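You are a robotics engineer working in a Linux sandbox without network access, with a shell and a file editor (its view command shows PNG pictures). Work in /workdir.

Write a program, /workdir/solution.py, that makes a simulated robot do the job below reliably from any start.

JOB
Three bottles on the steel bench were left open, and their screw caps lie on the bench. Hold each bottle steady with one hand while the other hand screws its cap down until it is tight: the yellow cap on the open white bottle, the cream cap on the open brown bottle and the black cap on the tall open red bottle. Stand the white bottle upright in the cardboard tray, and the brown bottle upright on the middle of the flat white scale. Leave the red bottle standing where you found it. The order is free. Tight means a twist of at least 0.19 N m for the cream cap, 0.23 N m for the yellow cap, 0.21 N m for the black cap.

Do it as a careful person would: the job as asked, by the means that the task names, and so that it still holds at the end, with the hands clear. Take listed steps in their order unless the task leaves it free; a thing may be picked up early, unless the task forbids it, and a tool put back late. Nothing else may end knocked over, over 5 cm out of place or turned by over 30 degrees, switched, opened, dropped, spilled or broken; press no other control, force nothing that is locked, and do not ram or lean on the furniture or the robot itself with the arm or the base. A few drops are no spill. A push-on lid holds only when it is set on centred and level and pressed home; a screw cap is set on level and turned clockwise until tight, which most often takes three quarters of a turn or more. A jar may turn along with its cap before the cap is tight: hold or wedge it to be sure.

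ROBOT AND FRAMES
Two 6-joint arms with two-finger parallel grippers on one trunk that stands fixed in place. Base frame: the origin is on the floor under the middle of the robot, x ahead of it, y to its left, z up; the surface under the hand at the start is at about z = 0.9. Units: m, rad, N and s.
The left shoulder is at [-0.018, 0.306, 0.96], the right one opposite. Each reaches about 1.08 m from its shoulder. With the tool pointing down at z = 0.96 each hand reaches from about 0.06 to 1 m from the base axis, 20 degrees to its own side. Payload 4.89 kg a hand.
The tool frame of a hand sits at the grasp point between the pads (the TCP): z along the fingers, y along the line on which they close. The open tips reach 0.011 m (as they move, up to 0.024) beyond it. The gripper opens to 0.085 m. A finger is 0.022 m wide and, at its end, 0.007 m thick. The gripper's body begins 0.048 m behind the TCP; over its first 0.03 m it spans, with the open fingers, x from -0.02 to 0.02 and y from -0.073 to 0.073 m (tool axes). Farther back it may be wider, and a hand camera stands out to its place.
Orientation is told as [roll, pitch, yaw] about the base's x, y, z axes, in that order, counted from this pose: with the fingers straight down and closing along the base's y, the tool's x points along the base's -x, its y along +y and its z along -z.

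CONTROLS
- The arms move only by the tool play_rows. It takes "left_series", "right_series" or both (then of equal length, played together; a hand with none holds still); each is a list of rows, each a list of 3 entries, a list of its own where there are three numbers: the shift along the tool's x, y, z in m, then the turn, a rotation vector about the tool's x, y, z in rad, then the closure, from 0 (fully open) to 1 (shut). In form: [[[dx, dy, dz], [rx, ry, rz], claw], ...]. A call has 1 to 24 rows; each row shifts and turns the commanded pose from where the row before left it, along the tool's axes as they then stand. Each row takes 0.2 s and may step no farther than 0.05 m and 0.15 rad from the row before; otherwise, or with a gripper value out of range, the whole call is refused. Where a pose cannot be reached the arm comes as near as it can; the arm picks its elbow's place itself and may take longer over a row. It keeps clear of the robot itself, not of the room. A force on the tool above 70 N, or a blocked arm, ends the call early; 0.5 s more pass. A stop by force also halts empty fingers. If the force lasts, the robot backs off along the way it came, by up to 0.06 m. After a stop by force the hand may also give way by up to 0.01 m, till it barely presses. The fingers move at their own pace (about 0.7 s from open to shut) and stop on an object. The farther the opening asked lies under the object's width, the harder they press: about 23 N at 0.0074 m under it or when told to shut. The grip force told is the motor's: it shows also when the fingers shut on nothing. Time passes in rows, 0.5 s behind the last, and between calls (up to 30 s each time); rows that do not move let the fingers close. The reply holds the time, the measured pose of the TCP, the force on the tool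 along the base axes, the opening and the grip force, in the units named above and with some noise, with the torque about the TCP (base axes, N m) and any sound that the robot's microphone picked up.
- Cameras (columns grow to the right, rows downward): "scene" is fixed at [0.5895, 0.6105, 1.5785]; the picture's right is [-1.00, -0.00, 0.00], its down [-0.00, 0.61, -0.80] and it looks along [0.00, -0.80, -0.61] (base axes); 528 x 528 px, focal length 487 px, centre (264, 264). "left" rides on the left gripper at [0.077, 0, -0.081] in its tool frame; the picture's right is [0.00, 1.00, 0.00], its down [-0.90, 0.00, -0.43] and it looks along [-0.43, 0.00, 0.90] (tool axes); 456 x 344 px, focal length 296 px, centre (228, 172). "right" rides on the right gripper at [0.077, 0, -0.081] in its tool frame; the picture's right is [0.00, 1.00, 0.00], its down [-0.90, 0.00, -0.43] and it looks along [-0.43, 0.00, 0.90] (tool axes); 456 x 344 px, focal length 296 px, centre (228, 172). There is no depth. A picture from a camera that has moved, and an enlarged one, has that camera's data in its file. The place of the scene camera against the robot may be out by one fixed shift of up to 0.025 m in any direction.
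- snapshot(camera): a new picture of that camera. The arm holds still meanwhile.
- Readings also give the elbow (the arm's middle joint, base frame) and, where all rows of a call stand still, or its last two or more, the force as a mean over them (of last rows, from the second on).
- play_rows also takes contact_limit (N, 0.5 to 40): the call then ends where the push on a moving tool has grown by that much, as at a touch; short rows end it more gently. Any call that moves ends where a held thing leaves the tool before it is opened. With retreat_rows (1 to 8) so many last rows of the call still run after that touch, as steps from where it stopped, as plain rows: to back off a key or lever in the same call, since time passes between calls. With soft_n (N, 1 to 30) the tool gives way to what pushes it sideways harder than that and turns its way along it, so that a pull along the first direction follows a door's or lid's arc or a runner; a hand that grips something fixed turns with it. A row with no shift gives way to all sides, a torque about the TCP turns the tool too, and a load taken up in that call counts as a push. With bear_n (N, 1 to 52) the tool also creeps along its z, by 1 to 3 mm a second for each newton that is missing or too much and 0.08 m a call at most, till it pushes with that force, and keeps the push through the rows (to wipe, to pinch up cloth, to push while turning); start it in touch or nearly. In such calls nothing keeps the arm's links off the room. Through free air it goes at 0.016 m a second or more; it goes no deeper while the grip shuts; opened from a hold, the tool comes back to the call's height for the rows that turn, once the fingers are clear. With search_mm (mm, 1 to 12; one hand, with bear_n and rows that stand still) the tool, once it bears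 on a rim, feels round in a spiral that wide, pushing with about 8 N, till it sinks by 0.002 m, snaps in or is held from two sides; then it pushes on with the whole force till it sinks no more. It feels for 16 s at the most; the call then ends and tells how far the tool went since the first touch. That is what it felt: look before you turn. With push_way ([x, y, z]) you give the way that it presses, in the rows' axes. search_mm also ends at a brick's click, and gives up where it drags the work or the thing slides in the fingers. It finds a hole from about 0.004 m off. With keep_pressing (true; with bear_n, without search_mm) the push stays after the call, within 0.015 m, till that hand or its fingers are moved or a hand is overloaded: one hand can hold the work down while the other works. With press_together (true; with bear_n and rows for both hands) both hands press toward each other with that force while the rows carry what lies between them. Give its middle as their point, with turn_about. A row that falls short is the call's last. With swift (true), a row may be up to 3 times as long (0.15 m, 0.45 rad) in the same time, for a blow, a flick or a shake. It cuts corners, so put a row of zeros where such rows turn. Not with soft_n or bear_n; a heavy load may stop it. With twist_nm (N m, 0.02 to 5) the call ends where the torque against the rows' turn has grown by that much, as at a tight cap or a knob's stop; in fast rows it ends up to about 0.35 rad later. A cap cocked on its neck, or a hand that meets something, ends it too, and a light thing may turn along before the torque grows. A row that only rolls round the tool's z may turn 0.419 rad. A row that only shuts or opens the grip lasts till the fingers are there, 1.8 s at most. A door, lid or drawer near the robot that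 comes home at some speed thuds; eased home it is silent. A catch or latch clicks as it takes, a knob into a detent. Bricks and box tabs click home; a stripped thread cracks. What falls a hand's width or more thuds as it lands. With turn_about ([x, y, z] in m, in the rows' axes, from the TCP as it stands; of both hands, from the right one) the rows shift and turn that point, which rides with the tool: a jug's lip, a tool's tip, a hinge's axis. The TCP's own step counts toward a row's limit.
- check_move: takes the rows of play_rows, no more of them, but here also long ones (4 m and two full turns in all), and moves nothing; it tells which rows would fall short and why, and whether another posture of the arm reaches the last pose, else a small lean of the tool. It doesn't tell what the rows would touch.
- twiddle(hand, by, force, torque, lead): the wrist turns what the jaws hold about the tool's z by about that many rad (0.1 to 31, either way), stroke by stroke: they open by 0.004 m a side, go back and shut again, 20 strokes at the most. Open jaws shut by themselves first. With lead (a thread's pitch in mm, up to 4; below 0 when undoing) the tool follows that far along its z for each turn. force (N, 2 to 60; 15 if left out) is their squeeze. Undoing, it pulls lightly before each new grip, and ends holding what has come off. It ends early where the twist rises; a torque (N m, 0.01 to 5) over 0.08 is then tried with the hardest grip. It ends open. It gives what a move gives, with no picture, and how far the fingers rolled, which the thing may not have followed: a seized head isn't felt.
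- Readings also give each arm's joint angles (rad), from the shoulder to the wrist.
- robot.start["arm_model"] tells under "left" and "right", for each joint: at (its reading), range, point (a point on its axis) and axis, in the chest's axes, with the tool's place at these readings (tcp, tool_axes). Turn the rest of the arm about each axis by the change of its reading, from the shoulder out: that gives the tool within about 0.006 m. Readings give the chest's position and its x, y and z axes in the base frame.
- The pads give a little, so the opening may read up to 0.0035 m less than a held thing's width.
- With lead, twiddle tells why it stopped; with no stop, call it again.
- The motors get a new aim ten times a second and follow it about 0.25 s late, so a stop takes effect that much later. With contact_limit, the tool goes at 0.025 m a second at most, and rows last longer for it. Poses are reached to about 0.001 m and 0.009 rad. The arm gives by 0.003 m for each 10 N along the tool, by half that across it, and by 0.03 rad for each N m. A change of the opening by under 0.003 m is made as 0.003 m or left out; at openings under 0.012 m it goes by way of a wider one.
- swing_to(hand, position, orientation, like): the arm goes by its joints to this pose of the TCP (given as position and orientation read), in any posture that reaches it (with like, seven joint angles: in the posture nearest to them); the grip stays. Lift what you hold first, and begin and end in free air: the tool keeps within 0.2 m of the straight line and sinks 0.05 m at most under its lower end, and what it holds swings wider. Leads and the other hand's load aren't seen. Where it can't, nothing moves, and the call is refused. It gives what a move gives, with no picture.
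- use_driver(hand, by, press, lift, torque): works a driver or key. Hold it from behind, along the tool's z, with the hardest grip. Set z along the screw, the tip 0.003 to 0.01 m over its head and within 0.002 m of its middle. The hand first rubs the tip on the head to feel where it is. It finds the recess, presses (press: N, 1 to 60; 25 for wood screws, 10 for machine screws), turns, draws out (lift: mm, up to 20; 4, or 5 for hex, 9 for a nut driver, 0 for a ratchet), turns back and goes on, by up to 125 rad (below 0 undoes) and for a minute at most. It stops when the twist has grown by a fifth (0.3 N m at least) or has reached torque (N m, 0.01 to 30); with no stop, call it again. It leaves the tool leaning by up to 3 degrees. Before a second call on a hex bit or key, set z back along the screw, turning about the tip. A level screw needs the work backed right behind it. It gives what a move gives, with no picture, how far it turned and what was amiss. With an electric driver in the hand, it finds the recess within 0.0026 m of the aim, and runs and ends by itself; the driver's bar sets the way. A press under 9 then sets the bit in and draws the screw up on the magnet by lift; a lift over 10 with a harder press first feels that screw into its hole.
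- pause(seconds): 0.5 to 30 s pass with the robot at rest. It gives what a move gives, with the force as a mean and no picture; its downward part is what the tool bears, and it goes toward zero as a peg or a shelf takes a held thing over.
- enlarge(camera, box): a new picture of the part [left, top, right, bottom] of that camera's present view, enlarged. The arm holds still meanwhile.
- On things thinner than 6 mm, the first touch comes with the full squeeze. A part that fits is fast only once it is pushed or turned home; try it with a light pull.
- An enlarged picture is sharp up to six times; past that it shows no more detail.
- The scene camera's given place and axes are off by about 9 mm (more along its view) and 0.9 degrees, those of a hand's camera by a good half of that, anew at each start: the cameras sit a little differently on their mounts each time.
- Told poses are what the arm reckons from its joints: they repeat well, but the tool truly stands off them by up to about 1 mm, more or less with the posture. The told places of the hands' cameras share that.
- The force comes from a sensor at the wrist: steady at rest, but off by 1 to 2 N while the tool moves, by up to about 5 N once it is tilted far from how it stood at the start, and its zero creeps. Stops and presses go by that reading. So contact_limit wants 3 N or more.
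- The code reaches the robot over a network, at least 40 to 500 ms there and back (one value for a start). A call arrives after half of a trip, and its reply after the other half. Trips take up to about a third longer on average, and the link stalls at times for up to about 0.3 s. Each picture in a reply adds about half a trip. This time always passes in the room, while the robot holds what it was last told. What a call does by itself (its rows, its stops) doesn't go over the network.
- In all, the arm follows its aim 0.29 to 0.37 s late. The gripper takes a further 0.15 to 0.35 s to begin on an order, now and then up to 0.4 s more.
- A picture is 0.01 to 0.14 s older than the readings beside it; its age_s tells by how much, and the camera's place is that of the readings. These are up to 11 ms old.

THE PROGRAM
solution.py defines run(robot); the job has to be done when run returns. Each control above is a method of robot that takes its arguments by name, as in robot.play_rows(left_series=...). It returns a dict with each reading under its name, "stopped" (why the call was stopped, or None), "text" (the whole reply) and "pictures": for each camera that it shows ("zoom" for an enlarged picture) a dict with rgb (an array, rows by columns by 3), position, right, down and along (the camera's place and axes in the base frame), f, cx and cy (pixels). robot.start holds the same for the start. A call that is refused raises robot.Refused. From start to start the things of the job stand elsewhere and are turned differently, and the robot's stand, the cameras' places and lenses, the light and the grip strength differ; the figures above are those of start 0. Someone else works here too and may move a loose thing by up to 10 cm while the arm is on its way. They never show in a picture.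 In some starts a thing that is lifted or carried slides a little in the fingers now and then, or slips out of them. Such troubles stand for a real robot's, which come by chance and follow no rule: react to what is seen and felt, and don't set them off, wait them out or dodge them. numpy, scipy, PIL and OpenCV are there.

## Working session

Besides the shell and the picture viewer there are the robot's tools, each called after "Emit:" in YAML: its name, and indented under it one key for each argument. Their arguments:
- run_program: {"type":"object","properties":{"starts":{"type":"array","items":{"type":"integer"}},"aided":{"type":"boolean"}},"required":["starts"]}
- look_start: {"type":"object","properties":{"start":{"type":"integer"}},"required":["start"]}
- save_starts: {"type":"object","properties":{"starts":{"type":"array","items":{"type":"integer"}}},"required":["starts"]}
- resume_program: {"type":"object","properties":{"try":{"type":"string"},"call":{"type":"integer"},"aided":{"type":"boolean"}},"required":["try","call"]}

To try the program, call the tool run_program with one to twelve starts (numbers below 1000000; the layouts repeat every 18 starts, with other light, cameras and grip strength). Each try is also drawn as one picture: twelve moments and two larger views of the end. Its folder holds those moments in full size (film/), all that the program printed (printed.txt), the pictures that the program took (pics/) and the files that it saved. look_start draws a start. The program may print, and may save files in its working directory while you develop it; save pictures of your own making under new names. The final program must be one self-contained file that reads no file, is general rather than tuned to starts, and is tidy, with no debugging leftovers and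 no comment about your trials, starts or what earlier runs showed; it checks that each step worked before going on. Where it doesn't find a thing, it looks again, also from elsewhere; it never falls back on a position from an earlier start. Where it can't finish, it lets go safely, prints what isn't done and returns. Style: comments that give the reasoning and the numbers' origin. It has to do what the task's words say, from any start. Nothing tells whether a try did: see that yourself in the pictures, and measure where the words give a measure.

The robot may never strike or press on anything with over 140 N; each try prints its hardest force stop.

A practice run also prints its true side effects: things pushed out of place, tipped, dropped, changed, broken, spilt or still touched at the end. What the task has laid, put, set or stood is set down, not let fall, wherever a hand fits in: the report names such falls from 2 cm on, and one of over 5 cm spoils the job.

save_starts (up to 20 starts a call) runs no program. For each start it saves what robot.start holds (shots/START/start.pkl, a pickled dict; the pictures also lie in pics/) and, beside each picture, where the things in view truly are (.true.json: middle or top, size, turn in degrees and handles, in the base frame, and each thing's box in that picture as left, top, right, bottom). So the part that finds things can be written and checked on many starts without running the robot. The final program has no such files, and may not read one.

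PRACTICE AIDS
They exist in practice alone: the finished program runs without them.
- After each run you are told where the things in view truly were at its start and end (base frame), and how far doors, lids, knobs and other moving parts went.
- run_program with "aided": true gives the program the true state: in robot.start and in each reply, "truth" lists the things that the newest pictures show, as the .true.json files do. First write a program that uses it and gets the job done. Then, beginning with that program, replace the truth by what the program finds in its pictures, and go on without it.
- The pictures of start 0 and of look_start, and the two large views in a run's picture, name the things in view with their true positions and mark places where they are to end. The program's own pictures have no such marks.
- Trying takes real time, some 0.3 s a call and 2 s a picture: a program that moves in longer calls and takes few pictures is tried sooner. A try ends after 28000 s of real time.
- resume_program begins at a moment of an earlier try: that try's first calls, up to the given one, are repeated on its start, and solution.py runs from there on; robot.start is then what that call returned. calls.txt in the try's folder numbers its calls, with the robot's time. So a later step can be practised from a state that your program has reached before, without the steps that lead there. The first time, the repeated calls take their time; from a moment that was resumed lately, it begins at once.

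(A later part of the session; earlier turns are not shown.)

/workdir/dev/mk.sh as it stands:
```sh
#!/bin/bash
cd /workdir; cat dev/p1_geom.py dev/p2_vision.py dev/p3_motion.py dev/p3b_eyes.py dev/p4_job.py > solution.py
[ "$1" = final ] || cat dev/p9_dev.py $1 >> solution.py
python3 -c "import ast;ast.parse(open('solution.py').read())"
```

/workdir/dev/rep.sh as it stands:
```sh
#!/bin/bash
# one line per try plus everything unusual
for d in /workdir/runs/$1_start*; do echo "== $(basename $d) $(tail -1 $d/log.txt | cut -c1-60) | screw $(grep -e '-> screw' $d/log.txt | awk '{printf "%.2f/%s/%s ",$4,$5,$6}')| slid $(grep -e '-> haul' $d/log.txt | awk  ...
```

Emit:
run_program:
  starts: [1803,2705,3609,5410,7211,9012,18013,36014,90015,180016,540017,900002]

```text
start 1803: the program ran to its end; ended at 466 s after 242 calls; force stops 0; side effects: none; picture: runs/027_start1803/film.png
truly, at the start (base frame, m): fabric whitener bottle middle [0.703, 0.061, 0.998], turned 10.0 degrees; pine disinfectant bottle middle [0.666, -0.048, 0.992], turned 67.0 degrees; red floor cleaner bottle middle [0.627, -0.193, 1.033], turned 37.0 degrees; display tray top [0.917, 0.196, 0.904], turned 132.0 degrees; kitchen scale pan top [0.913, -0.16, 0.918], turned -90.0 degrees; yellow cap middle [0.5, 0.19, 0.911], turned -90.0 degrees; cream cap middle [0.5, -0.03, 0.909], turned -90.0 degrees; black cap middle [0.48, -0.23, 0.914], turned -90.0 degrees
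truly, at the end (base frame, m): fabric whitener bottle middle [0.919, 0.195, 1.002], turned 83.0 degrees; pine disinfectant bottle middle [0.91, -0.167, 1.01], turned 67.0 degrees; red floor cleaner bottle middle [0.627, -0.191, 1.033], turned 38.0 degrees; display tray top [0.917, 0.196, 0.904], turned 132.0 degrees; kitchen scale pan top [0.913, -0.16, 0.918], turned -90.0 degrees; black cap middle [0.627, -0.191, 1.156], turned -14.0 degrees
truly, parts that move: kitchen scale tare button slides from 0 (shut) to 2 (open) mm: -0 at the start, -0 to -0 on the way, -0 at the end; price checker switch turns from 8 (shut) to -8 (open) degrees: -8 at the start, -8 to -8 on the way, -8 at the end

start 2705: the program ran to its end; ended at 611 s after 284 calls; force stops 0; side effects: none; picture: runs/027_start2705/film.png
truly, at the start (base frame, m): fabric whitener bottle middle [0.643, 0.059, 0.998], turned 115.0 degrees; pine disinfectant bottle middle [0.569, -0.08, 0.992], turned -90.0 degrees; red floor cleaner bottle middle [0.569, -0.28, 1.033], turned 0.0 degrees; display tray top [0.86, 0.103, 0.904], turned 147.0 degrees; kitchen scale pan top [0.807, -0.21, 0.918], turned -90.0 degrees; yellow cap middle [0.5, 0.14, 0.911], turned -90.0 degrees; cream cap middle [0.5, -0.08, 0.909], turned -90.0 degrees; black cap middle [0.48, -0.28, 0.914], turned -90.0 degrees
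truly, at the end (base frame, m): fabric whitener bottle middle [0.881, 0.104, 1.002], turned 142.0 degrees; pine disinfectant bottle middle [0.801, -0.204, 1.01], turned -88.0 degrees; red floor cleaner bottle middle [0.569, -0.28, 1.033], turned 0.0 degrees; display tray top [0.86, 0.103, 0.904], turned 147.0 degrees; black cap middle [0.569, -0.28, 1.156], turned 4.0 degrees
truly, parts that move: kitchen scale tare button slides from 0 (shut) to 2 (open) mm: -0 at the start, -0 to -0 on the way, -0 at the end
Looking again, since the cream cap did not go over the neck.

start 3609: the program ran to its end; ended at 429 s after 220 calls; force stops 0; side effects: none; picture: runs/027_start3609/film.png
truly, at the start (base frame, m): fabric whitener bottle middle [0.64, 0.334, 0.998], turned 150.0 degrees; pine disinfectant bottle middle [0.658, 0.12, 0.992], turned 38.0 degrees; red floor cleaner bottle middle [0.586, -0.18, 1.033], turned 0.0 degrees; display tray top [0.886, 0.159, 0.904], turned -109.0 degrees; kitchen scale pan top [0.824, -0.11, 0.918], turned -90.0 degrees; yellow cap middle [0.5, 0.24, 0.911], turned -90.0 degrees; black cap middle [0.48, -0.18, 0.914], turned -90.0 degrees; cream cap middle [0.5, 0.02, 0.909], turned -90.0 degrees
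truly, at the end (base frame, m): fabric whitener bottle middle [0.888, 0.156, 1.002], turned 157.0 degrees; pine disinfectant bottle middle [0.824, -0.118, 1.01], turned 36.0 degrees; red floor cleaner bottle middle [0.586, -0.181, 1.033], turned 0.0 degrees; kitchen scale pan top [0.824, -0.11, 0.918], turned -90.0 degrees; black cap middle [0.586, -0.181, 1.156], turned 28.0 degrees
truly, parts that move: kitchen scale tare button slides from 0 (shut) to 2 (open) mm: -0 at the start, -0 to -0 on the way, -0 at the end; price checker switch turns from 8 (shut) to -8 (open) degrees: -8 at the start, -8 to -8 on the way, -8 at the end

start 5410: the program ran to its end; ended at 457 s after 229 calls; force stops 0; side effects: none; picture: runs/027_start5410/film.png
truly, at the start (base frame, m): fabric whitener bottle middle [0.692, 0.173, 0.998], turned 162.0 degrees; pine disinfectant bottle middle [0.622, 0.02, 0.992], turned -90.0 degrees; red floor cleaner bottle middle [0.622, -0.18, 1.033], turned 0.0 degrees; display tray top [0.94, 0.18, 0.904], turned -43.0 degrees; kitchen scale pan top [0.86, -0.11, 0.918], turned -90.0 degrees; black cap middle [0.53, -0.18, 0.914], turned -90.0 degrees; yellow cap middle [0.55, 0.24, 0.911], turned -90.0 degrees; cream cap middle [0.55, 0.02, 0.909], turned -90.0 degrees
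truly, at the end (base frame, m): fabric whitener bottle middle [0.94, 0.182, 1.002], turned -174.0 degrees; pine disinfectant bottle middle [0.856, -0.114, 1.01], turned -92.0 degrees; red floor cleaner bottle middle [0.622, -0.18, 1.033], turned 0.0 degrees; kitchen scale pan top [0.86, -0.11, 0.918], turned -90.0 degrees; black cap middle [0.622, -0.18, 1.156], turned -62.0 degrees
truly, parts that move: kitchen scale tare button slides from 0 (shut) to 2 (open) mm: -0 at the start, -0 to -0 on the way, -0 at the end

start 7211: the program ran to its end; ended at 407 s after 204 calls; force stops 0; side effects: none; picture: runs/027_start7211/film.png
truly, at the start (base frame, m): fabric whitener bottle middle [0.74, 0.17, 0.998], turned -90.0 degrees; pine disinfectant bottle middle [0.74, -0.03, 0.992], turned -90.0 degrees; red floor cleaner bottle middle [0.74, -0.23, 1.033], turned 0.0 degrees; display tray top [0.96, 0.1, 0.904], turned 0.0 degrees; kitchen scale pan top [0.978, -0.16, 0.918], turned -90.0 degrees; yellow cap middle [0.6, 0.19, 0.911], turned -90.0 degrees
truly, at the end (base frame, m): fabric whitener bottle middle [0.959, 0.099, 1.002], turned -73.0 degrees; pine disinfectant bottle middle [0.98, -0.163, 1.01], turned -92.0 degrees; red floor cleaner bottle middle [0.74, -0.23, 1.033], turned 0.0 degrees; display tray top [0.96, 0.1, 0.904], turned 0.0 degrees; kitchen scale pan top [0.978, -0.16, 0.918], turned -90.0 degrees; black cap middle [0.74, -0.23, 1.156], turned 5.0 degrees
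truly, parts that move: kitchen scale tare button slides from 0 (shut) to 2 (open) mm: -0 at the start, -0 to -0 on the way, -0 at the end; price checker switch turns from 8 (shut) to -8 (open) degrees: -8 at the start, -8 to -8 on the way, -8 at the end

start 9012: the program ran to its end; ended at 385 s after 204 calls; force stops 0; side effects: none; picture: runs/027_start9012/film.png
truly, at the start (base frame, m): fabric whitener bottle middle [0.697, 0.158, 0.998], turned -54.0 degrees; pine disinfectant bottle middle [0.678, -0.15, 0.992], turned 50.0 degrees; red floor cleaner bottle middle [0.677, -0.358, 1.033], turned -71.0 degrees; display tray top [0.953, 0.033, 0.904], turned 163.0 degrees; kitchen scale pan top [0.985, -0.26, 0.918], turned -90.0 degrees; black cap middle [0.53, -0.33, 0.914], turned -90.0 degrees; yellow cap middle [0.55, 0.09, 0.911], turned -90.0 degrees; cream cap middle [0.55, -0.13, 0.909], turned -90.0 degrees
truly, at the end (base frame, m): fabric whitener bottle middle [0.956, 0.033, 1.002], turned -59.0 degrees; pine disinfectant bottle middle [0.986, -0.261, 1.01], turned 52.0 degrees; red floor cleaner bottle middle [0.677, -0.358, 1.033], turned -72.0 degrees; display tray top [0.953, 0.033, 0.904], turned 163.0 degrees; kitchen scale pan top [0.985, -0.26, 0.918], turned -90.0 degrees; black cap middle [0.677, -0.358, 1.156], turned -21.0 degrees
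truly, parts that move: kitchen scale tare button slides from 0 (shut) to 2 (open) mm: -0 at the start, -0 to -0 on the way, -0 at the end; price checker switch turns from 8 (shut) to -8 (open) degrees: -8 at the start, -8 to -8 on the way, -8 at the end

start 18013: the program ran to its end; ended at 488 s after 242 calls; force stops 0; side effects: none; picture: runs/027_start18013/film.png
truly, at the start (base frame, m): fabric whitener bottle middle [0.727, 0.099, 0.998], turned 64.0 degrees; pine disinfectant bottle middle [0.674, -0.03, 0.992], turned -90.0 degrees; red floor cleaner bottle middle [0.674, -0.23, 1.033], turned 0.0 degrees; display tray top [0.943, 0.198, 0.904], turned 42.0 degrees; kitchen scale pan top [0.912, -0.16, 0.918], turned -90.0 degrees; black cap middle [0.58, -0.23, 0.914], turned -90.0 degrees; yellow cap middle [0.6, 0.19, 0.911], turned -90.0 degrees; cream cap middle [0.6, -0.03, 0.909], turned -90.0 degrees
truly, at the end (base frame, m): fabric whitener bottle middle [0.941, 0.201, 1.002], turned 134.0 degrees; pine disinfectant bottle middle [0.915, -0.158, 1.01], turned -91.0 degrees; red floor cleaner bottle middle [0.674, -0.23, 1.033], turned 0.0 degrees; display tray top [0.943, 0.198, 0.904], turned 42.0 degrees; kitchen scale pan top [0.912, -0.16, 0.918], turned -90.0 degrees; black cap middle [0.674, -0.23, 1.156], turned 31.0 degrees
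truly, parts that move: kitchen scale tare button slides from 0 (shut) to 2 (open) mm: -0 at the start, -0 to -0 on the way, -0 at the end; price checker switch turns from 8 (shut) to -8 (open) degrees: -8 at the start, -8 to -8 on the way, -8 at the end

start 36014: the program ran to its end; ended at 448 s after 243 calls; force stops 0; side effects: none; picture: runs/027_start36014/film.png
truly, at the start (base frame, m): fabric whitener bottle middle [0.739, 0.049, 0.998], turned -46.0 degrees; pine disinfectant bottle middle [0.735, -0.184, 0.992], turned -41.0 degrees; red floor cleaner bottle middle [0.692, -0.28, 1.033], turned 0.0 degrees; display tray top [0.972, 0.069, 0.904], turned 119.0 degrees; kitchen scale pan top [0.93, -0.21, 0.918], turned -90.0 degrees; yellow cap middle [0.6, 0.14, 0.911], turned -90.0 degrees
truly, at the end (base frame, m): fabric whitener bottle middle [0.974, 0.067, 1.002], turned -31.0 degrees; pine disinfectant bottle middle [0.932, -0.213, 1.01], turned -4.0 degrees; red floor cleaner bottle middle [0.692, -0.281, 1.033], turned 0.0 degrees; display tray top [0.972, 0.069, 0.904], turned 119.0 degrees; kitchen scale pan top [0.93, -0.21, 0.918], turned -90.0 degrees; black cap middle [0.692, -0.281, 1.156], turned -9.0 degrees
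truly, parts that move: kitchen scale tare button slides from 0 (shut) to 2 (open) mm: -0 at the start, -0 to -0 on the way, -0 at the end

start 90015: the program ran to its end; ended at 449 s after 218 calls; force stops 0; side effects: none; picture: runs/027_start90015/film.png
truly, at the start (base frame, m): fabric whitener bottle middle [0.68, -0.012, 0.998], turned -76.0 degrees; pine disinfectant bottle middle [0.691, -0.127, 0.992], turned 142.0 degrees; red floor cleaner bottle middle [0.643, -0.33, 1.033], turned 0.0 degrees; display tray top [0.958, -0.023, 0.904], turned -53.0 degrees; kitchen scale pan top [0.881, -0.26, 0.918], turned -90.0 degrees; black cap middle [0.53, -0.33, 0.914], turned -90.0 degrees; yellow cap middle [0.55, 0.09, 0.911], turned -90.0 degrees; cream cap middle [0.55, -0.13, 0.909], turned -90.0 degrees
truly, at the end (base frame, m): fabric whitener bottle middle [0.959, -0.022, 1.002], turned -28.0 degrees; pine disinfectant bottle middle [0.881, -0.26, 1.01], turned 141.0 degrees; red floor cleaner bottle middle [0.643, -0.329, 1.033], turned 0.0 degrees; black cap middle [0.643, -0.329, 1.156], turned -7.0 degrees
truly, parts that move: kitchen scale tare button slides from 0 (shut) to 2 (open) mm: -0 at the start, -0 to -0 on the way, -0 at the end; price checker switch turns from 8 (shut) to -8 (open) degrees: -8 at the start, -8 to -8 on the way, -8 at the end

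start 180016: the program ran to its end; ended at 463 s after 221 calls; force stops 0; side effects: none; picture: runs/027_start180016/film.png
truly, at the start (base frame, m): fabric whitener bottle middle [0.579, 0.068, 0.998], turned 44.0 degrees; pine disinfectant bottle middle [0.591, -0.101, 0.992], turned 138.0 degrees; red floor cleaner bottle middle [0.542, -0.28, 1.033], turned 0.0 degrees; display tray top [0.795, 0.088, 0.904], turned -43.0 degrees; kitchen scale pan top [0.78, -0.21, 0.918], turned -90.0 degrees; yellow cap middle [0.45, 0.14, 0.911], turned -90.0 degrees; black cap middle [0.43, -0.28, 0.914], turned -90.0 degrees; cream cap middle [0.45, -0.08, 0.909], turned -90.0 degrees
truly, at the end (base frame, m): fabric whitener bottle middle [0.792, 0.087, 1.002], turned 41.0 degrees; pine disinfectant bottle middle [0.779, -0.209, 1.01], turned 139.0 degrees; red floor cleaner bottle middle [0.542, -0.28, 1.033], turned 0.0 degrees; kitchen scale pan top [0.78, -0.21, 0.918], turned -90.0 degrees; black cap middle [0.542, -0.28, 1.156], turned -8.0 degrees
truly, parts that move: kitchen scale tare button slides from 0 (shut) to 2 (open) mm: -0 at the start, -0 to -0 on the way, -0 at the end; price checker switch turns from 8 (shut) to -8 (open) degrees: -8 at the start, -8 to -8 on the way, -8 at the end

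start 540017: the program ran to its end; ended at 431 s after 204 calls; force stops 0; side effects: none; picture: runs/027_start540017/film.png
truly, at the start (base frame, m): fabric whitener bottle middle [0.592, 0.187, 0.998], turned 30.0 degrees; pine disinfectant bottle middle [0.628, 0.058, 0.992], turned 105.0 degrees; red floor cleaner bottle middle [0.653, -0.167, 1.033], turned 150.0 degrees; display tray top [0.866, 0.199, 0.904], turned 166.0 degrees; kitchen scale pan top [0.857, -0.11, 0.918], turned -90.0 degrees; yellow cap middle [0.45, 0.24, 0.911], turned -90.0 degrees; black cap middle [0.43, -0.18, 0.914], turned -90.0 degrees; cream cap middle [0.45, 0.02, 0.909], turned -90.0 degrees
truly, at the end (base frame, m): fabric whitener bottle middle [0.865, 0.198, 1.002], turned 34.0 degrees; pine disinfectant bottle middle [0.864, -0.105, 1.01], turned 101.0 degrees; red floor cleaner bottle middle [0.653, -0.167, 1.033], turned 150.0 degrees; display tray top [0.866, 0.199, 0.904], turned 166.0 degrees; kitchen scale pan top [0.857, -0.11, 0.918], turned -90.0 degrees; black cap middle [0.653, -0.167, 1.156], turned 8.0 degrees
truly, parts that move: kitchen scale tare button slides from 0 (shut) to 2 (open) mm: -0 at the start, -0 to -0 on the way, -0 at the end; price checker switch turns from 8 (shut) to -8 (open) degrees: -8 at the start, -8 to -8 on the way, -8 at the end

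start 900002: the program ran to its end; ended at 410 s after 203 calls; force stops 0; side effects: none; picture: runs/027_start900002/film.png
truly, at the start (base frame, m): fabric whitener bottle middle [0.629, 0.095, 0.998], turned -157.0 degrees; pine disinfectant bottle middle [0.677, -0.11, 0.992], turned 108.0 degrees; red floor cleaner bottle middle [0.596, -0.33, 1.033], turned 0.0 degrees; display tray top [0.889, 0.045, 0.904], turned 75.0 degrees; kitchen scale pan top [0.834, -0.26, 0.918], turned -90.0 degrees; yellow cap middle [0.5, 0.09, 0.911], turned -90.0 degrees
truly, at the end (base frame, m): fabric whitener bottle middle [0.886, 0.046, 1.002], turned -144.0 degrees; pine disinfectant bottle middle [0.83, -0.255, 1.01], turned 104.0 degrees; red floor cleaner bottle middle [0.596, -0.33, 1.033], turned 0.0 degrees; display tray top [0.889, 0.045, 0.904], turned 75.0 degrees; kitchen scale pan top [0.834, -0.26, 0.918], turned -90.0 degrees; black cap middle [0.596, -0.33, 1.156], turned -60.0 degrees
truly, parts that move: kitchen scale tare button slides from 0 (shut) to 2 (open) mm: -0 at the start, -0 to -0 on the way, -0 at the end; price checker switch turns from 8 (shut) to -8 (open) degrees: -8 at the start, -8 to -8 on the way, -8 at the end
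```

```bash
cd /workdir; dev/mk.sh final; dev/rep.sh 027
```

```text
== 027_start180016  462.8 END cpu 66.438 calls 221 views 34 | screw 7.67/0.33/0.007 7.72/0.27/0.01 7.65/0.3/0.001 | slid 0.092 -0.108 -0.598 | search 1
== 027_start18013  488.2 END cpu 72.75 calls 242 views 36 | screw 7.67/0.34/0.006 7.69/0.27/0.01 7.69/0.31/0.001 | slid -0.908 -0.004 0.392 -0.11 | search 1
== 027_start1803  466.4 END cpu 75.314 calls 242 views 38 | screw 7.67/0.32/0.007 7.67/0.27/0.01 7.63/0.26/0.002 | slid -0.108 -0.089 -0.1 0.51 | search 2
 298.3 BRING room 10.501
== 027_start2705  610.5 END cpu 100.011 calls 284 views 41 | screw 7.78/0.36/0.006 7.70/0.32/-0.003 7.69/0.28/0.009 | slid 4.992 -0.421 -2.34 0.683 0.211 | search 1
 263.0 SETBACK in seat the cream cap did not go over the neck
 263.0 SETBACK in cap_bottle the cream cap did not go over the neck
 263.0 SETBACK in finish the cream cap did not go over the neck
 174.0   look v14 white [0.883, 0.105, -0.0, 0.004, 0.0] shift 18.7 match 0.639 seen 1.0 err  cpu 0.4
== 027_start36014  447.9 END cpu 69.303 calls 243 views 34 | screw 7.78/0.36/0.006 7.67/0.25/0.001 7.66/0.31/0.0 | slid -0.308 0.01 0.39 | search 3
== 027_start3609  428.6 END cpu 62.495 calls 220 views 35 | screw 7.62/0.31/0.006 7.66/0.28/0.01 7.67/0.31/0.002 | slid 0.192 -0.008 0.196 | search 1
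== 027_start540017  431.3 END cpu 61.252 calls 204 views 32 | screw 7.62/0.35/0.008 7.65/0.28/0.01 7.71/0.36/0.003 | slid -0.889 0.711 | search 2
== 027_start5410  457.2 END cpu 67.303 calls 229 views 34 | screw 7.65/0.32/0.008 7.73/0.28/0.012 7.70/0.32/0.001 | slid -0.108 -0.495 -0.589 0.279 | search 2
== 027_start7211  406.8 END cpu 58.779 calls 204 views 32 | screw 7.70/0.32/0.006 7.66/0.27/0.009 7.70/0.33/0.007 | slid 0.311 -0.39 | search 1
== 027_start900002  409.9 END cpu 63.653 calls 203 views 32 | screw 7.70/0.36/0.008 7.66/0.28/0.01 7.74/0.34/0.001 | slid 0.292 0.092 | search 2
== 027_start90015  449.0 END cpu 59.828 calls 218 views 32 | screw 7.63/0.31/0.008 7.71/0.29/0.01 7.67/0.29/0.001 | slid 0.792 0.011 0.508 | search 1
== 027_start9012  384.5 END cpu 56.333 calls 204 views 32 | screw 7.65/0.32/0.007 7.78/0.32/0.01 7.66/0.31/0.001 | slid -0.608 0.41 | search 1
```

```bash
cd /workdir; awk '$1>150 && $1<300' runs/027_start2705/log.txt | cut -c1-250; echo; grep -A14 "seat.*brown" runs/027_start36014/log.txt | cut -c1-220
```

```text
 152.0 haul #68 left
 158.6   tilt v13 0.0
 166.6   play 72 left {'contact_limit': 5}  24 (left hand): the force on the tool changed by as much as was asked; the  [861.9, 101.0, 1047.0, 0.121, 0.963] w 0.064 F [-2.9, -2.6, -2.7] M 0.27 
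 166.6   -> haul slid 4.992
 169.9 watch #74 tray white
 174.0   look v14 white [0.883, 0.105, -0.0, 0.004, 0.0] shift 18.7 match 0.639 seen 1.0 err  cpu 0.4
 174.0   look v14 tray [0.866, 0.105, -0.572, 0.0, 0.0] shift 2.8 match 0.628 seen 0.932 err  cpu 0.5
 174.0 finish #77 brown
 174.0 cap_bottle #77 brown
 178.9 calibrate #79 right brown
 178.9   -> calibrate [-2.266, 6.426, -10.385, -8.562, -6.024, 0.0]
 178.9 pick_cap #79 right cream
 184.6   look v15 cream [0.499, -0.079, -0.0, 0.0, 0.0] shift 3.3 match 0.589 seen 1.0 err  cpu 1.0
 192.1   play 87 right {'contact_limit': 8}  [490.1, -79.3, 929.8, 0.066, 0.525] w 0.05 F [1.0, -0.3, -0.1] M 0.03 
 194.9 put_cap #89 right
 200.6   play 92 right {'contact_limit': 5}  6 (right hand): the force on the tool changed by as much as was asked; the  [450.4, -78.3, 929.6, -0.071, 0.525] w 0.03 F [1.4, -0.5, 0.1] M 0.03 
 200.6   -> haul slid -0.421
 203.8 pick_cap #94 right cream
 208.6   look v16 cream [0.46, -0.079, -0.0, 0.0, 0.0] shift 1.0 match 0.71 seen 1.0 err  cpu 0.3
 213.0   play 100 right {'contact_limit': 8}  [460.6, -78.6, 927.5, -0.782, 0.004] w 0.05 F [0.0, 0.0, 0.0] M 0.01 
 216.0 hold #102 right brown
 222.1   look v17 brown [0.57, -0.08, -0.0, 0.0, 0.0] shift 2.6 match 0.479 seen 1.0 err  cpu 0.5
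 228.4   look v18 brown [0.57, -0.08, -0.0, 0.0, 0.0] shift 0.3 match 0.486 seen 1.0 err  cpu 0.5
 233.4 seat #111 right brown 3.168
 238.6   look v19 brown [0.571, -0.08, -0.0, 0.0, 0.0] shift 0.7 match 0.325 seen 1.0 err  cpu 0.4
 244.2   play 115 right {'contact_limit': 4}  13 (right hand): the force on the tool changed by as much as was asked; the [571.4, -79.3, 1110.3, 3.168, -0.0] w 0.03 F [-0.1, -0.2, 0.3] M 0.01 
 245.9   play 116 right {'bear_n': 8}  [571.4, -79.3, 1110.2, 3.168, -0.0] w 0.03 F [0.0, -0.6, 8.3] M 0.01 
 263.0   play 117 right {'bear_n': 8, 'search_mm': 6}  [577.5, -77.7, 1110.4, 3.168, -0.002] w 0.03 F [-1.3, 2.2, 8.5] M -0.02 
 263.0 SETBACK in seat the cream cap did not go over the neck
 263.0 SETBACK in cap_bottle the cream cap did not go over the neck
 263.0 SETBACK in finish the cream cap did not go over the neck
 263.0 recover #117 brown
 282.7 survey #126
 290.7   -> survey v21 {'white': ([0.885, 0.105, 0.0, 0.004, 0.0], ''), 'brown': ([0.57, -0.081, 0.0, 0.0, 0.0], ''), 'red': ([0.567, -0.279, 0.004, 0.0, 0.0], ''), 'tray': ([0.867, 0.106, -0.572, 0.0, 0.0], ''), 'scale': ([0.804, -0.212, -0.004, 0.0

 212.8 seat #108 right brown -0.654
 214.7   look v20 brown [0.735, -0.186, -0.0, 0.0, 0.0] shift 1.3 match 0.382 seen 0.874 err  cpu 2.6
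 221.5   play 112 right {'contact_limit': 4}  12 (right hand): the force on the tool changed by as much as was asked; the [734.4, -186.8, 1112.2, -0.658, -0.002] w 0.03 F [0.2, 0.2, 0.6] M 0.0 
 223.0   play 113 right {'bear_n': 8}  [734.1, -186.8, 1112.0, -0.658, -0.001] w 0.03 F [0.5, -0.2, 8.4] M 0.0 
 227.6   play 114 right {'bear_n': 8, 'search_mm': 6}  4 (right hand): it sank and bears again, or is held from two sides; the com [735.1, -184.3, 1101.9, -0.656, -0.005] w 0.03 F [0.0, 0.6, 0.5] M 0.0 
 227.6 screw #114 right brown -0.654 -2.654
 233.4   play 118 right {'bear_n': 5, 'twist_nm': 0.1}  [734.7, -184.6, 1101.0, -2.048, -0.003] w 0.03 F [0.7, -0.2, 3.8] M 0.03 
 241.4   play 122 right {'bear_n': 5, 'twist_nm': 0.1}  [734.9, -184.5, 1098.1, -2.063, 0.002] w 0.03 F [0.1, 0.0, 3.5] M 0.01 
 249.6   play 126 right {'bear_n': 5, 'twist_nm': 0.1}  [735.0, -184.7, 1095.0, -2.054, -0.002] w 0.03 F [-0.3, -0.6, 3.1] M 0.03 
 257.7   play 130 right {'bear_n': 5, 'twist_nm': 0.1}  [735.0, -184.4, 1092.1, -2.051, -0.005] w 0.03 F [-0.1, -0.2, 3.2] M 0.01 
 265.9   play 134 right {'bear_n': 5, 'twist_nm': 0.1}  [734.8, -184.9, 1089.0, -2.051, -0.002] w 0.03 F [-0.2, 0.4, 3.8] M 0.03 
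 273.8   play 138 right {'bear_n': 5, 'twist_nm': 0.1}  5 (right hand): the torque grew by the amount asked; the commanded pose is  [735.0, -184.4, 1086.3, -1.19, 0.002] w 0.029 F [-1.1, -0.7, 0.5] M -0.19 
 276.5   -> screw 7.671 0.25 0.001
 281.9 watch #145 scale
 287.1   look v21 scale [0.929, -0.213, 0.004, 0.0, 0.0] shift 10.2 match 0.561 seen 0.591 err  cpu 0.6
```

```bash
cd /workdir; python3 - <<'E'
import cv2,numpy as np
d='runs/027_start2705/'
ims=[cv2.imread(d+f'v{n:03d}.png') for n in (13,16,17,19)]
ims=[cv2.resize(i,None,fx=1.6,fy=1.6,interpolation=cv2.INTER_CUBIC) for i in ims]
cv2.imwrite('dev/t.png',np.vstack([np.hstack(ims[:2]),np.hstack(ims[2:])]))
E
awk '$1>290 && $1<560' runs/027_start2705/log.txt | grep -E "put_cap|slid|cream|seat|search|screw|contact" | cut -c1-220
```

```text
 290.7   -> survey v21 {'white': ([0.885, 0.105, 0.0, 0.004, 0.0], ''), 'brown': ([0.57, -0.081, 0.0, 0.0, 0.0], ''), 'red': ([0.567, -0.279, 0.004, 0.0, 0.0], ''), 'tray': ([0.867, 0.106, -0.572, 0.0, 0.0], ''), 'scale'
 302.3 put_cap #134 right
 312.4   play 137 right {'contact_limit': 5}  7 (right hand): the force on the tool changed by as much as was asked; the  [461.0, -77.3, 925.2, -0.775, 0.005] w 0.03 F [0.3, 0.1, 0.4] M 0.02 
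 312.4   -> haul slid -2.34
 330.2   play 147 right {'contact_limit': 8}  [469.7, -279.0, 930.6, -0.155, 0.53] w 0.058 F [0.7, -0.1, 0.2] M 0.02 
 333.6 put_cap #149 right
 339.7   play 152 right {'contact_limit': 5}  6 (right hand): the force on the tool changed by as much as was asked; the  [439.7, -205.9, 930.7, 0.017, 0.538] w 0.036 F [1.2, -0.4, 0.2] M 0.08 
 339.7   -> haul slid 0.683
 353.3   play 160 right {'contact_limit': 8}  [449.5, -204.1, 926.9, 0.025, 0.003] w 0.056 F [-0.2, 0.2, 0.2] M 0.03 
 375.7 seat #171 right red 2.812
 390.6   play 177 right {'contact_limit': 4}  [570.1, -279.6, 1169.5, 2.817, -0.002] w 0.036 F [-0.2, 0.0, 0.1] M 0.03 
 390.6 screw #177 right red 2.812 -2.788
 429.6   -> screw 7.704 0.32 -0.003
 451.2 pick_cap #204 right cream
 457.1   look v29 cream [0.461, -0.077, -0.0, 0.0, 0.0] shift 2.8 match 0.706 seen 1.0 err  cpu 3.3
 463.9   play 210 right {'contact_limit': 8}  [461.1, -77.5, 927.5, -0.77, -0.002] w 0.05 F [-0.3, 0.3, 0.0] M 0.02 
 484.7 seat #221 right brown 3.167
 501.7   play 227 right {'contact_limit': 4}  18 (right hand): the force on the tool changed by as much as was asked; the [569.6, -80.7, 1101.7, 3.162, -0.002] w 0.03 F [-0.4, -0.3, 0.2] M 0.02 
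 501.7 screw #227 right brown 3.167 -2.433
 533.6   -> screw 7.69 0.28 0.009
```

View /workdir/dev/t.png

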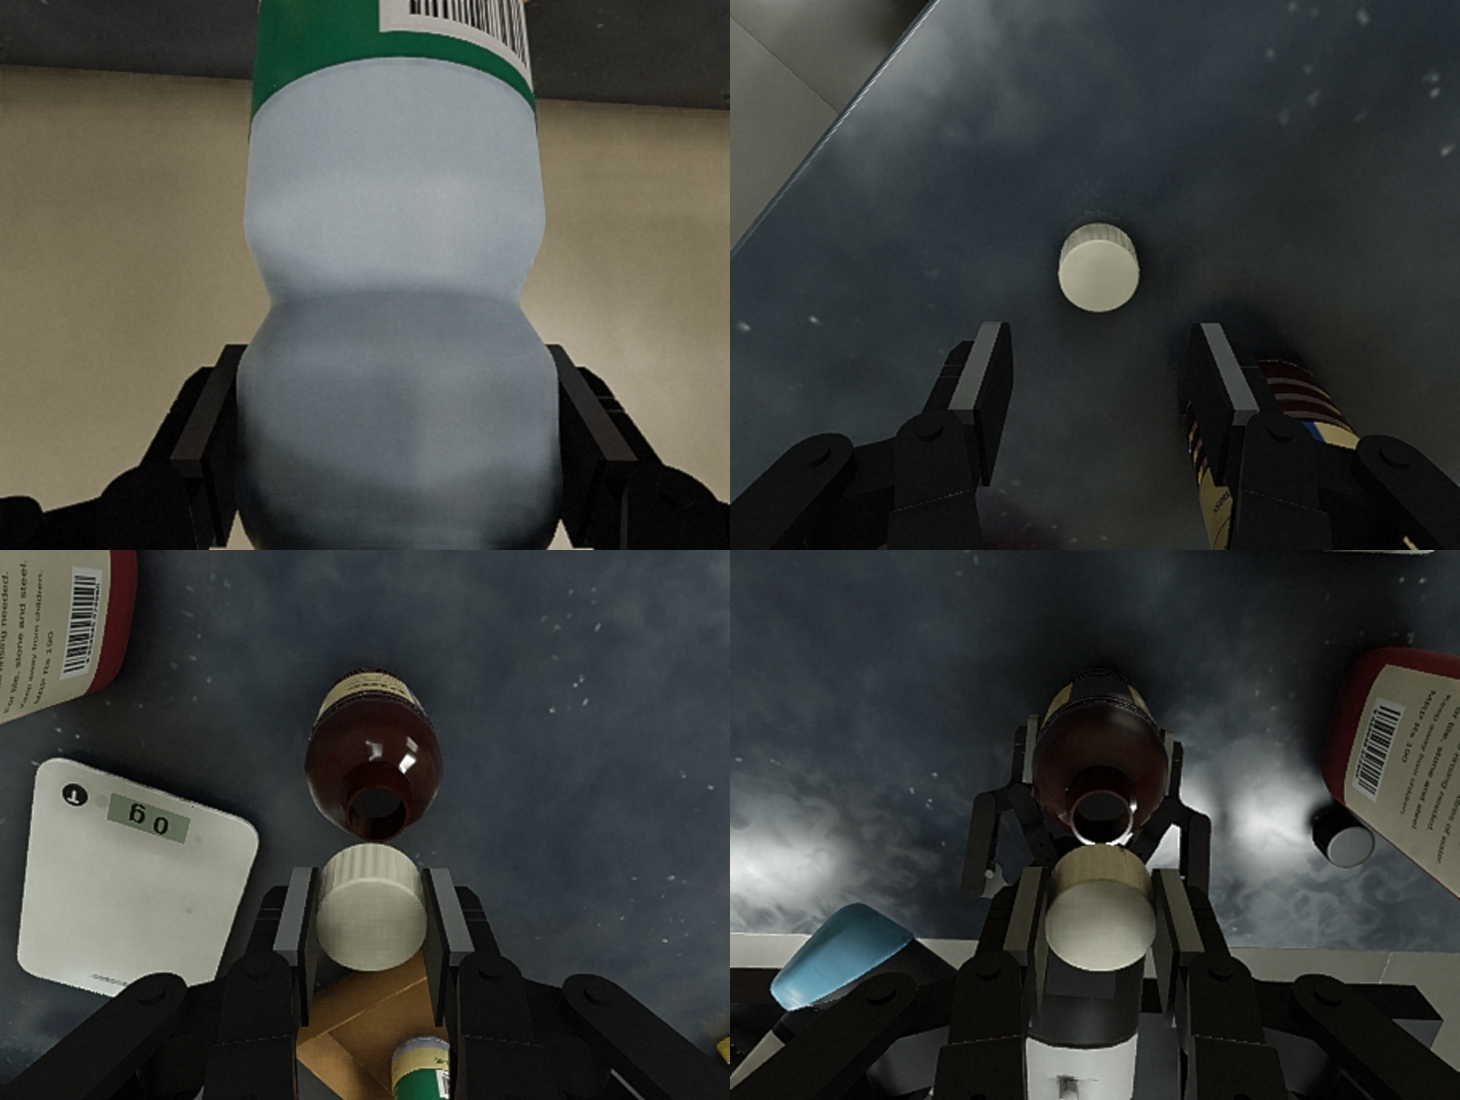

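```bash
cd /workdir; dev/mk.sh final; md5sum solution.py dev/old/final_v2.py
```

```text
faa5df783f2d799edc5996e94c2a1d09  solution.py
faa5df783f2d799edc5996e94c2a1d09  dev/old/final_v2.py
```

Emit:
run_program:
  starts: [180,181,182,183,184,185,186,187,188,189,190,191]

```text
start 180: the program ran to its end; ended at 390 s after 202 calls; force stops 0; side effects: none; picture: runs/028_start180/film.png
truly, at the start (base frame, m): fabric whitener bottle middle [0.675, 0.013, 0.998], turned 55.0 degrees; pine disinfectant bottle middle [0.687, -0.186, 0.992], turned -127.0 degrees; red floor cleaner bottle middle [0.693, -0.373, 1.033], turned -14.0 degrees; display tray top [0.896, 0.031, 0.904], turned 139.0 degrees; kitchen scale pan top [0.895, -0.26, 0.918], turned -90.0 degrees; yellow cap middle [0.55, 0.09, 0.911], turned -90.0 degrees; cream cap middle [0.55, -0.13, 0.909], turned -90.0 degrees
truly, at the end (base frame, m): fabric whitener bottle middle [0.899, 0.033, 1.002], turned 69.0 degrees; pine disinfectant bottle middle [0.897, -0.268, 1.01], turned -135.0 degrees; red floor cleaner bottle middle [0.693, -0.374, 1.033], turned -15.0 degrees; display tray top [0.896, 0.031, 0.904], turned 139.0 degrees; kitchen scale pan top [0.895, -0.26, 0.918], turned -90.0 degrees; black cap middle [0.693, -0.374, 1.156], turned -27.0 degrees
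truly, parts that move: kitchen scale tare button slides from 0 (shut) to 2 (open) mm: -0 at the start, -0 to -0 on the way, -0 at the end; price checker switch turns from 8 (shut) to -8 (open) degrees: -8 at the start, -8 to -8 on the way, -8 at the end; printer power switch turns from 8 (shut) to -8 (open) degrees: 8 at the start, 8 to 8 on the way, 8 at the end

start 181: the program ran to its end; ended at 407 s after 208 calls; force stops 0; side effects: none; picture: runs/028_start181/film.png
truly, at the start (base frame, m): fabric whitener bottle middle [0.679, 0.187, 0.998], turned 105.0 degrees; pine disinfectant bottle middle [0.722, -0.13, 0.992], turned -90.0 degrees; red floor cleaner bottle middle [0.694, -0.332, 1.033], turned 140.0 degrees; display tray top [0.88, 0.046, 0.904], turned -116.0 degrees; kitchen scale pan top [0.96, -0.26, 0.918], turned -90.0 degrees
truly, at the end (base frame, m): fabric whitener bottle middle [0.883, 0.049, 1.002], turned 98.0 degrees; pine disinfectant bottle middle [0.96, -0.265, 1.01], turned -91.0 degrees; red floor cleaner bottle middle [0.694, -0.333, 1.033], turned 139.0 degrees; display tray top [0.88, 0.046, 0.904], turned -116.0 degrees; kitchen scale pan top [0.96, -0.26, 0.918], turned -90.0 degrees; black cap middle [0.694, -0.333, 1.156], turned -21.0 degrees
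truly, parts that move: top bench drawer slides from 0 (shut) to 400 (open) mm: 0 at the start, 0 to 0 on the way, 0 at the end; middle bench drawer slides from 0 (shut) to 400 (open) mm: 0 at the start, 0 to 0 on the way, 0 at the end; kitchen scale tare button slides from 0 (shut) to 2 (open) mm: -0 at the start, -0 to -0 on the way, -0 at the end; price checker switch turns from 8 (shut) to -8 (open) degrees: -8 at the start, -8 to -8 on the way, -8 at the end; left cupboard door turns from 0 (shut) to 100 (open) degrees: 0 at the start, 0 to 0 on the way, 0 at the end

start 182: the program ran to its end; ended at 436 s after 218 calls; force stops 0; side effects: none; picture: runs/028_start182/film.png
truly, at the start (base frame, m): fabric whitener bottle middle [0.629, 0.095, 0.998], turned -157.0 degrees; pine disinfectant bottle middle [0.677, -0.11, 0.992], turned 108.0 degrees; red floor cleaner bottle middle [0.596, -0.33, 1.033], turned 0.0 degrees; display tray top [0.889, 0.045, 0.904], turned 75.0 degrees; kitchen scale pan top [0.834, -0.26, 0.918], turned -90.0 degrees; yellow cap middle [0.5, 0.09, 0.911], turned -90.0 degrees; cream cap middle [0.5, -0.13, 0.909], turned -90.0 degrees; black cap middle [0.48, -0.33, 0.914], turned -90.0 degrees
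truly, at the end (base frame, m): fabric whitener bottle middle [0.888, 0.043, 1.002], turned -145.0 degrees; pine disinfectant bottle middle [0.834, -0.262, 1.01], turned 105.0 degrees; red floor cleaner bottle middle [0.596, -0.33, 1.033], turned 0.0 degrees; kitchen scale pan top [0.834, -0.26, 0.918], turned -90.0 degrees; black cap middle [0.596, -0.33, 1.156], turned -17.0 degrees
truly, parts that move: kitchen scale tare button slides from 0 (shut) to 2 (open) mm: -0 at the start, -0 to -0 on the way, -0 at the end; price checker switch turns from 8 (shut) to -8 (open) degrees: -8 at the start, -8 to -8 on the way, -8 at the end

start 183: the program ran to its end; ended at 499 s after 238 calls; force stops 0; side effects: none; picture: runs/028_start183/film.png
truly, at the start (base frame, m): fabric whitener bottle middle [0.703, 0.061, 0.998], turned 10.0 degrees; pine disinfectant bottle middle [0.666, -0.048, 0.992], turned 67.0 degrees; red floor cleaner bottle middle [0.627, -0.193, 1.033], turned 37.0 degrees; display tray top [0.917, 0.196, 0.904], turned 132.0 degrees; kitchen scale pan top [0.913, -0.16, 0.918], turned -90.0 degrees; yellow cap middle [0.5, 0.19, 0.911], turned -90.0 degrees; cream cap middle [0.5, -0.03, 0.909], turned -90.0 degrees; black cap middle [0.48, -0.23, 0.914], turned -90.0 degrees
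truly, at the end (base frame, m): fabric whitener bottle middle [0.916, 0.197, 1.002], turned 86.0 degrees; pine disinfectant bottle middle [0.906, -0.16, 1.01], turned 67.0 degrees; red floor cleaner bottle middle [0.628, -0.191, 1.033], turned 36.0 degrees; display tray top [0.917, 0.196, 0.904], turned 132.0 degrees; kitchen scale pan top [0.913, -0.16, 0.918], turned -90.0 degrees; black cap middle [0.628, -0.191, 1.156], turned -9.0 degrees
truly, parts that move: kitchen scale tare button slides from 0 (shut) to 2 (open) mm: -0 at the start, -0 to -0 on the way, -0 at the end; price checker switch turns from 8 (shut) to -8 (open) degrees: -8 at the start, -8 to -8 on the way, -8 at the end

start 184: the program ran to its end; ended at 464 s after 206 calls; force stops 0; side effects: none; picture: runs/028_start184/film.png
truly, at the start (base frame, m): fabric whitener bottle middle [0.719, 0.145, 0.998], turned -110.0 degrees; pine disinfectant bottle middle [0.712, -0.037, 0.992], turned -77.0 degrees; red floor cleaner bottle middle [0.723, -0.257, 1.033], turned 15.0 degrees; display tray top [0.943, 0.11, 0.904], turned -154.0 degrees; kitchen scale pan top [0.928, -0.161, 0.918], turned -90.0 degrees; black cap middle [0.53, -0.28, 0.914], turned -90.0 degrees; yellow cap middle [0.55, 0.14, 0.911], turned -90.0 degrees; cream cap middle [0.55, -0.08, 0.909], turned -90.0 degrees
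truly, at the end (base frame, m): fabric whitener bottle middle [0.942, 0.11, 1.002], turned -90.0 degrees; pine disinfectant bottle middle [0.921, -0.162, 1.01], turned -78.0 degrees; red floor cleaner bottle middle [0.724, -0.256, 1.033], turned 15.0 degrees; kitchen scale pan top [0.928, -0.161, 0.918], turned -90.0 degrees; black cap middle [0.724, -0.256, 1.156], turned -7.0 degrees
truly, parts that move: kitchen scale tare button slides from 0 (shut) to 2 (open) mm: -0 at the start, -0 to -0 on the way, -0 at the end

start 185: the program ran to its end; ended at 609 s after 275 calls; force stops 0; side effects: none; picture: runs/028_start185/film.png
truly, at the start (base frame, m): fabric whitener bottle middle [0.643, 0.059, 0.998], turned 115.0 degrees; pine disinfectant bottle middle [0.569, -0.08, 0.992], turned -90.0 degrees; red floor cleaner bottle middle [0.569, -0.28, 1.033], turned 0.0 degrees; display tray top [0.86, 0.103, 0.904], turned 147.0 degrees; kitchen scale pan top [0.807, -0.21, 0.918], turned -90.0 degrees; black cap middle [0.48, -0.28, 0.914], turned -90.0 degrees; yellow cap middle [0.5, 0.14, 0.911], turned -90.0 degrees; cream cap middle [0.5, -0.08, 0.909], turned -90.0 degrees
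truly, at the end (base frame, m): fabric whitener bottle middle [0.856, 0.1, 1.002], turned 102.0 degrees; pine disinfectant bottle middle [0.807, -0.211, 1.01], turned -85.0 degrees; red floor cleaner bottle middle [0.569, -0.28, 1.033], turned 0.0 degrees; kitchen scale pan top [0.807, -0.21, 0.918], turned -90.0 degrees; black cap middle [0.569, -0.28, 1.156], turned 4.0 degrees
truly, parts that move: kitchen scale tare button slides from 0 (shut) to 2 (open) mm: -0 at the start, -0 to -0 on the way, -0 at the end
Looking again, since the white bottle is not where it was.

start 186: the program ran to its end; ended at 405 s after 211 calls; force stops 0; side effects: none; picture: runs/028_start186/film.png
truly, at the start (base frame, m): fabric whitener bottle middle [0.638, 0.301, 0.998], turned -85.0 degrees; pine disinfectant bottle middle [0.638, 0.055, 0.992], turned -71.0 degrees; red floor cleaner bottle middle [0.625, -0.212, 1.033], turned 101.0 degrees; display tray top [0.836, 0.174, 0.904], turned -2.0 degrees; kitchen scale pan top [0.825, -0.11, 0.918], turned -90.0 degrees; black cap middle [0.48, -0.18, 0.914], turned -90.0 degrees; yellow cap middle [0.5, 0.24, 0.911], turned -90.0 degrees; cream cap middle [0.5, 0.02, 0.909], turned -90.0 degrees
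truly, at the end (base frame, m): fabric whitener bottle middle [0.842, 0.17, 1.002], turned -104.0 degrees; pine disinfectant bottle middle [0.828, -0.114, 1.01], turned -57.0 degrees; red floor cleaner bottle middle [0.624, -0.213, 1.033], turned 101.0 degrees; display tray top [0.836, 0.174, 0.904], turned -2.0 degrees; kitchen scale pan top [0.825, -0.11, 0.918], turned -90.0 degrees; black cap middle [0.624, -0.213, 1.156], turned -11.0 degrees
truly, parts that move: kitchen scale tare button slides from 0 (shut) to 2 (open) mm: -0 at the start, -0 to -0 on the way, -0 at the end; price checker switch turns from 8 (shut) to -8 (open) degrees: -8 at the start, -8 to -8 on the way, -8 at the end

start 187: the program ran to its end; ended at 1224 s after 527 calls; force stops 0; side effects: none; picture: runs/028_start187/film.png
truly, at the start (base frame, m): fabric whitener bottle middle [0.695, 0.066, 0.998], turned 98.0 degrees; pine disinfectant bottle middle [0.692, -0.064, 0.992], turned -64.0 degrees; red floor cleaner bottle middle [0.644, -0.329, 1.033], turned -2.0 degrees; display tray top [0.902, 0.117, 0.904], turned 59.0 degrees; kitchen scale pan top [0.878, -0.176, 0.918], turned -90.0 degrees; yellow cap middle [0.5, 0.14, 0.911], turned -90.0 degrees; cream cap middle [0.5, -0.08, 0.909], turned -90.0 degrees
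truly, at the end (base frame, m): fabric whitener bottle middle [0.899, 0.118, 1.002], turned 103.0 degrees; pine disinfectant bottle middle [0.692, -0.065, 0.992], turned -64.0 degrees; red floor cleaner bottle middle [0.644, -0.329, 1.033], turned -2.0 degrees; display tray top [0.902, 0.117, 0.904], turned 59.0 degrees; kitchen scale pan top [0.878, -0.176, 0.918], turned -90.0 degrees; black cap middle [0.644, -0.329, 1.156], turned -25.0 degrees
truly, parts that move: kitchen scale tare button slides from 0 (shut) to 2 (open) mm: -0 at the start, -0 to -0 on the way, -0 at the end; printer power switch turns from 8 (shut) to -8 (open) degrees: 8 at the start, 8 to 8 on the way, 8 at the end
Looking again, since the cream cap has left the fingers.
Looking again, since the cream cap cannot be made out.
Looking again, since the cream cap cannot be made out.
Looking again, since the cream cap cannot be made out.
Looking again, since the cream cap cannot be made out.
Looking again, since the cream cap cannot be made out.
Not done: the brown bottle is not capped tight, since the cream cap cannot be made out.

start 188: the program ran to its end; ended at 402 s after 202 calls; force stops 0; side effects: none; picture: runs/028_start188/film.png
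truly, at the start (base frame, m): fabric whitener bottle middle [0.631, 0.061, 0.998], turned 51.0 degrees; pine disinfectant bottle middle [0.645, -0.1, 0.992], turned 156.0 degrees; red floor cleaner bottle middle [0.705, -0.289, 1.033], turned 116.0 degrees; display tray top [0.91, 0.051, 0.904], turned -140.0 degrees; kitchen scale pan top [0.912, -0.26, 0.918], turned -90.0 degrees; yellow cap middle [0.5, 0.09, 0.911], turned -90.0 degrees
truly, at the end (base frame, m): fabric whitener bottle middle [0.908, 0.047, 1.002], turned 97.0 degrees; pine disinfectant bottle middle [0.907, -0.268, 1.01], turned 161.0 degrees; red floor cleaner bottle middle [0.705, -0.289, 1.033], turned 116.0 degrees; display tray top [0.91, 0.051, 0.904], turned -140.0 degrees; black cap middle [0.705, -0.289, 1.156], turned -14.0 degrees
truly, parts that move: kitchen scale tare button slides from 0 (shut) to 2 (open) mm: -0 at the start, -0 to -0 on the way, -0 at the end

start 189: the program ran to its end; ended at 462 s after 225 calls; force stops 0; side effects: none; picture: runs/028_start189/film.png
truly, at the start (base frame, m): fabric whitener bottle middle [0.64, 0.334, 0.998], turned 150.0 degrees; pine disinfectant bottle middle [0.658, 0.12, 0.992], turned 38.0 degrees; red floor cleaner bottle middle [0.586, -0.18, 1.033], turned 0.0 degrees; display tray top [0.886, 0.159, 0.904], turned -109.0 degrees; kitchen scale pan top [0.824, -0.11, 0.918], turned -90.0 degrees; yellow cap middle [0.5, 0.24, 0.911], turned -90.0 degrees; cream cap middle [0.5, 0.02, 0.909], turned -90.0 degrees; black cap middle [0.48, -0.18, 0.914], turned -90.0 degrees
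truly, at the end (base frame, m): fabric whitener bottle middle [0.885, 0.156, 1.002], turned 127.0 degrees; pine disinfectant bottle middle [0.822, -0.115, 1.01], turned 36.0 degrees; red floor cleaner bottle middle [0.586, -0.181, 1.033], turned 0.0 degrees; kitchen scale pan top [0.824, -0.11, 0.918], turned -90.0 degrees; black cap middle [0.586, -0.181, 1.156], turned 30.0 degrees
truly, parts that move: kitchen scale tare button slides from 0 (shut) to 2 (open) mm: -0 at the start, -0 to -0 on the way, -0 at the end; price checker switch turns from 8 (shut) to -8 (open) degrees: -8 at the start, -8 to -8 on the way, -8 at the end

start 190: the program ran to its end; ended at 443 s after 235 calls; force stops 0; side effects: none; picture: runs/028_start190/film.png
truly, at the start (base frame, m): fabric whitener bottle middle [0.692, 0.173, 0.998], turned 162.0 degrees; pine disinfectant bottle middle [0.622, 0.02, 0.992], turned -90.0 degrees; red floor cleaner bottle middle [0.622, -0.18, 1.033], turned 0.0 degrees; display tray top [0.94, 0.18, 0.904], turned -43.0 degrees; kitchen scale pan top [0.86, -0.11, 0.918], turned -90.0 degrees; black cap middle [0.53, -0.18, 0.914], turned -90.0 degrees; cream cap middle [0.55, 0.02, 0.909], turned -90.0 degrees
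truly, at the end (base frame, m): fabric whitener bottle middle [0.942, 0.177, 1.002], turned -175.0 degrees; pine disinfectant bottle middle [0.862, -0.099, 1.01], turned -90.0 degrees; red floor cleaner bottle middle [0.622, -0.18, 1.033], turned 0.0 degrees; kitchen scale pan top [0.86, -0.11, 0.918], turned -90.0 degrees; black cap middle [0.622, -0.18, 1.156], turned -13.0 degrees
truly, parts that move: kitchen scale tare button slides from 0 (shut) to 2 (open) mm: -0 at the start, -0 to -0 on the way, -0 at the end

start 191: the program ran to its end; ended at 420 s after 224 calls; force stops 0; side effects: none; picture: runs/028_start191/film.png
truly, at the start (base frame, m): fabric whitener bottle middle [0.74, 0.17, 0.998], turned -90.0 degrees; pine disinfectant bottle middle [0.74, -0.03, 0.992], turned -90.0 degrees; red floor cleaner bottle middle [0.74, -0.23, 1.033], turned 0.0 degrees; display tray top [0.96, 0.1, 0.904], turned 0.0 degrees; kitchen scale pan top [0.978, -0.16, 0.918], turned -90.0 degrees
truly, at the end (base frame, m): fabric whitener bottle middle [0.959, 0.1, 1.002], turned -72.0 degrees; pine disinfectant bottle middle [0.981, -0.165, 1.01], turned -92.0 degrees; red floor cleaner bottle middle [0.74, -0.23, 1.033], turned 0.0 degrees; display tray top [0.96, 0.1, 0.904], turned 0.0 degrees; kitchen scale pan top [0.978, -0.16, 0.918], turned -90.0 degrees; black cap middle [0.74, -0.23, 1.156], turned 1.0 degrees
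truly, parts that move: top bench drawer slides from 0 (shut) to 400 (open) mm: 0 at the start, 0 to 0 on the way, 0 at the end; middle bench drawer slides from 0 (shut) to 400 (open) mm: 0 at the start, 0 to 0 on the way, 0 at the end; kitchen scale tare button slides from 0 (shut) to 2 (open) mm: -0 at the start, -0 to -0 on the way, -0 at the end; price checker switch turns from 8 (shut) to -8 (open) degrees: -8 at the start, -8 to -8 on the way, -8 at the end
```

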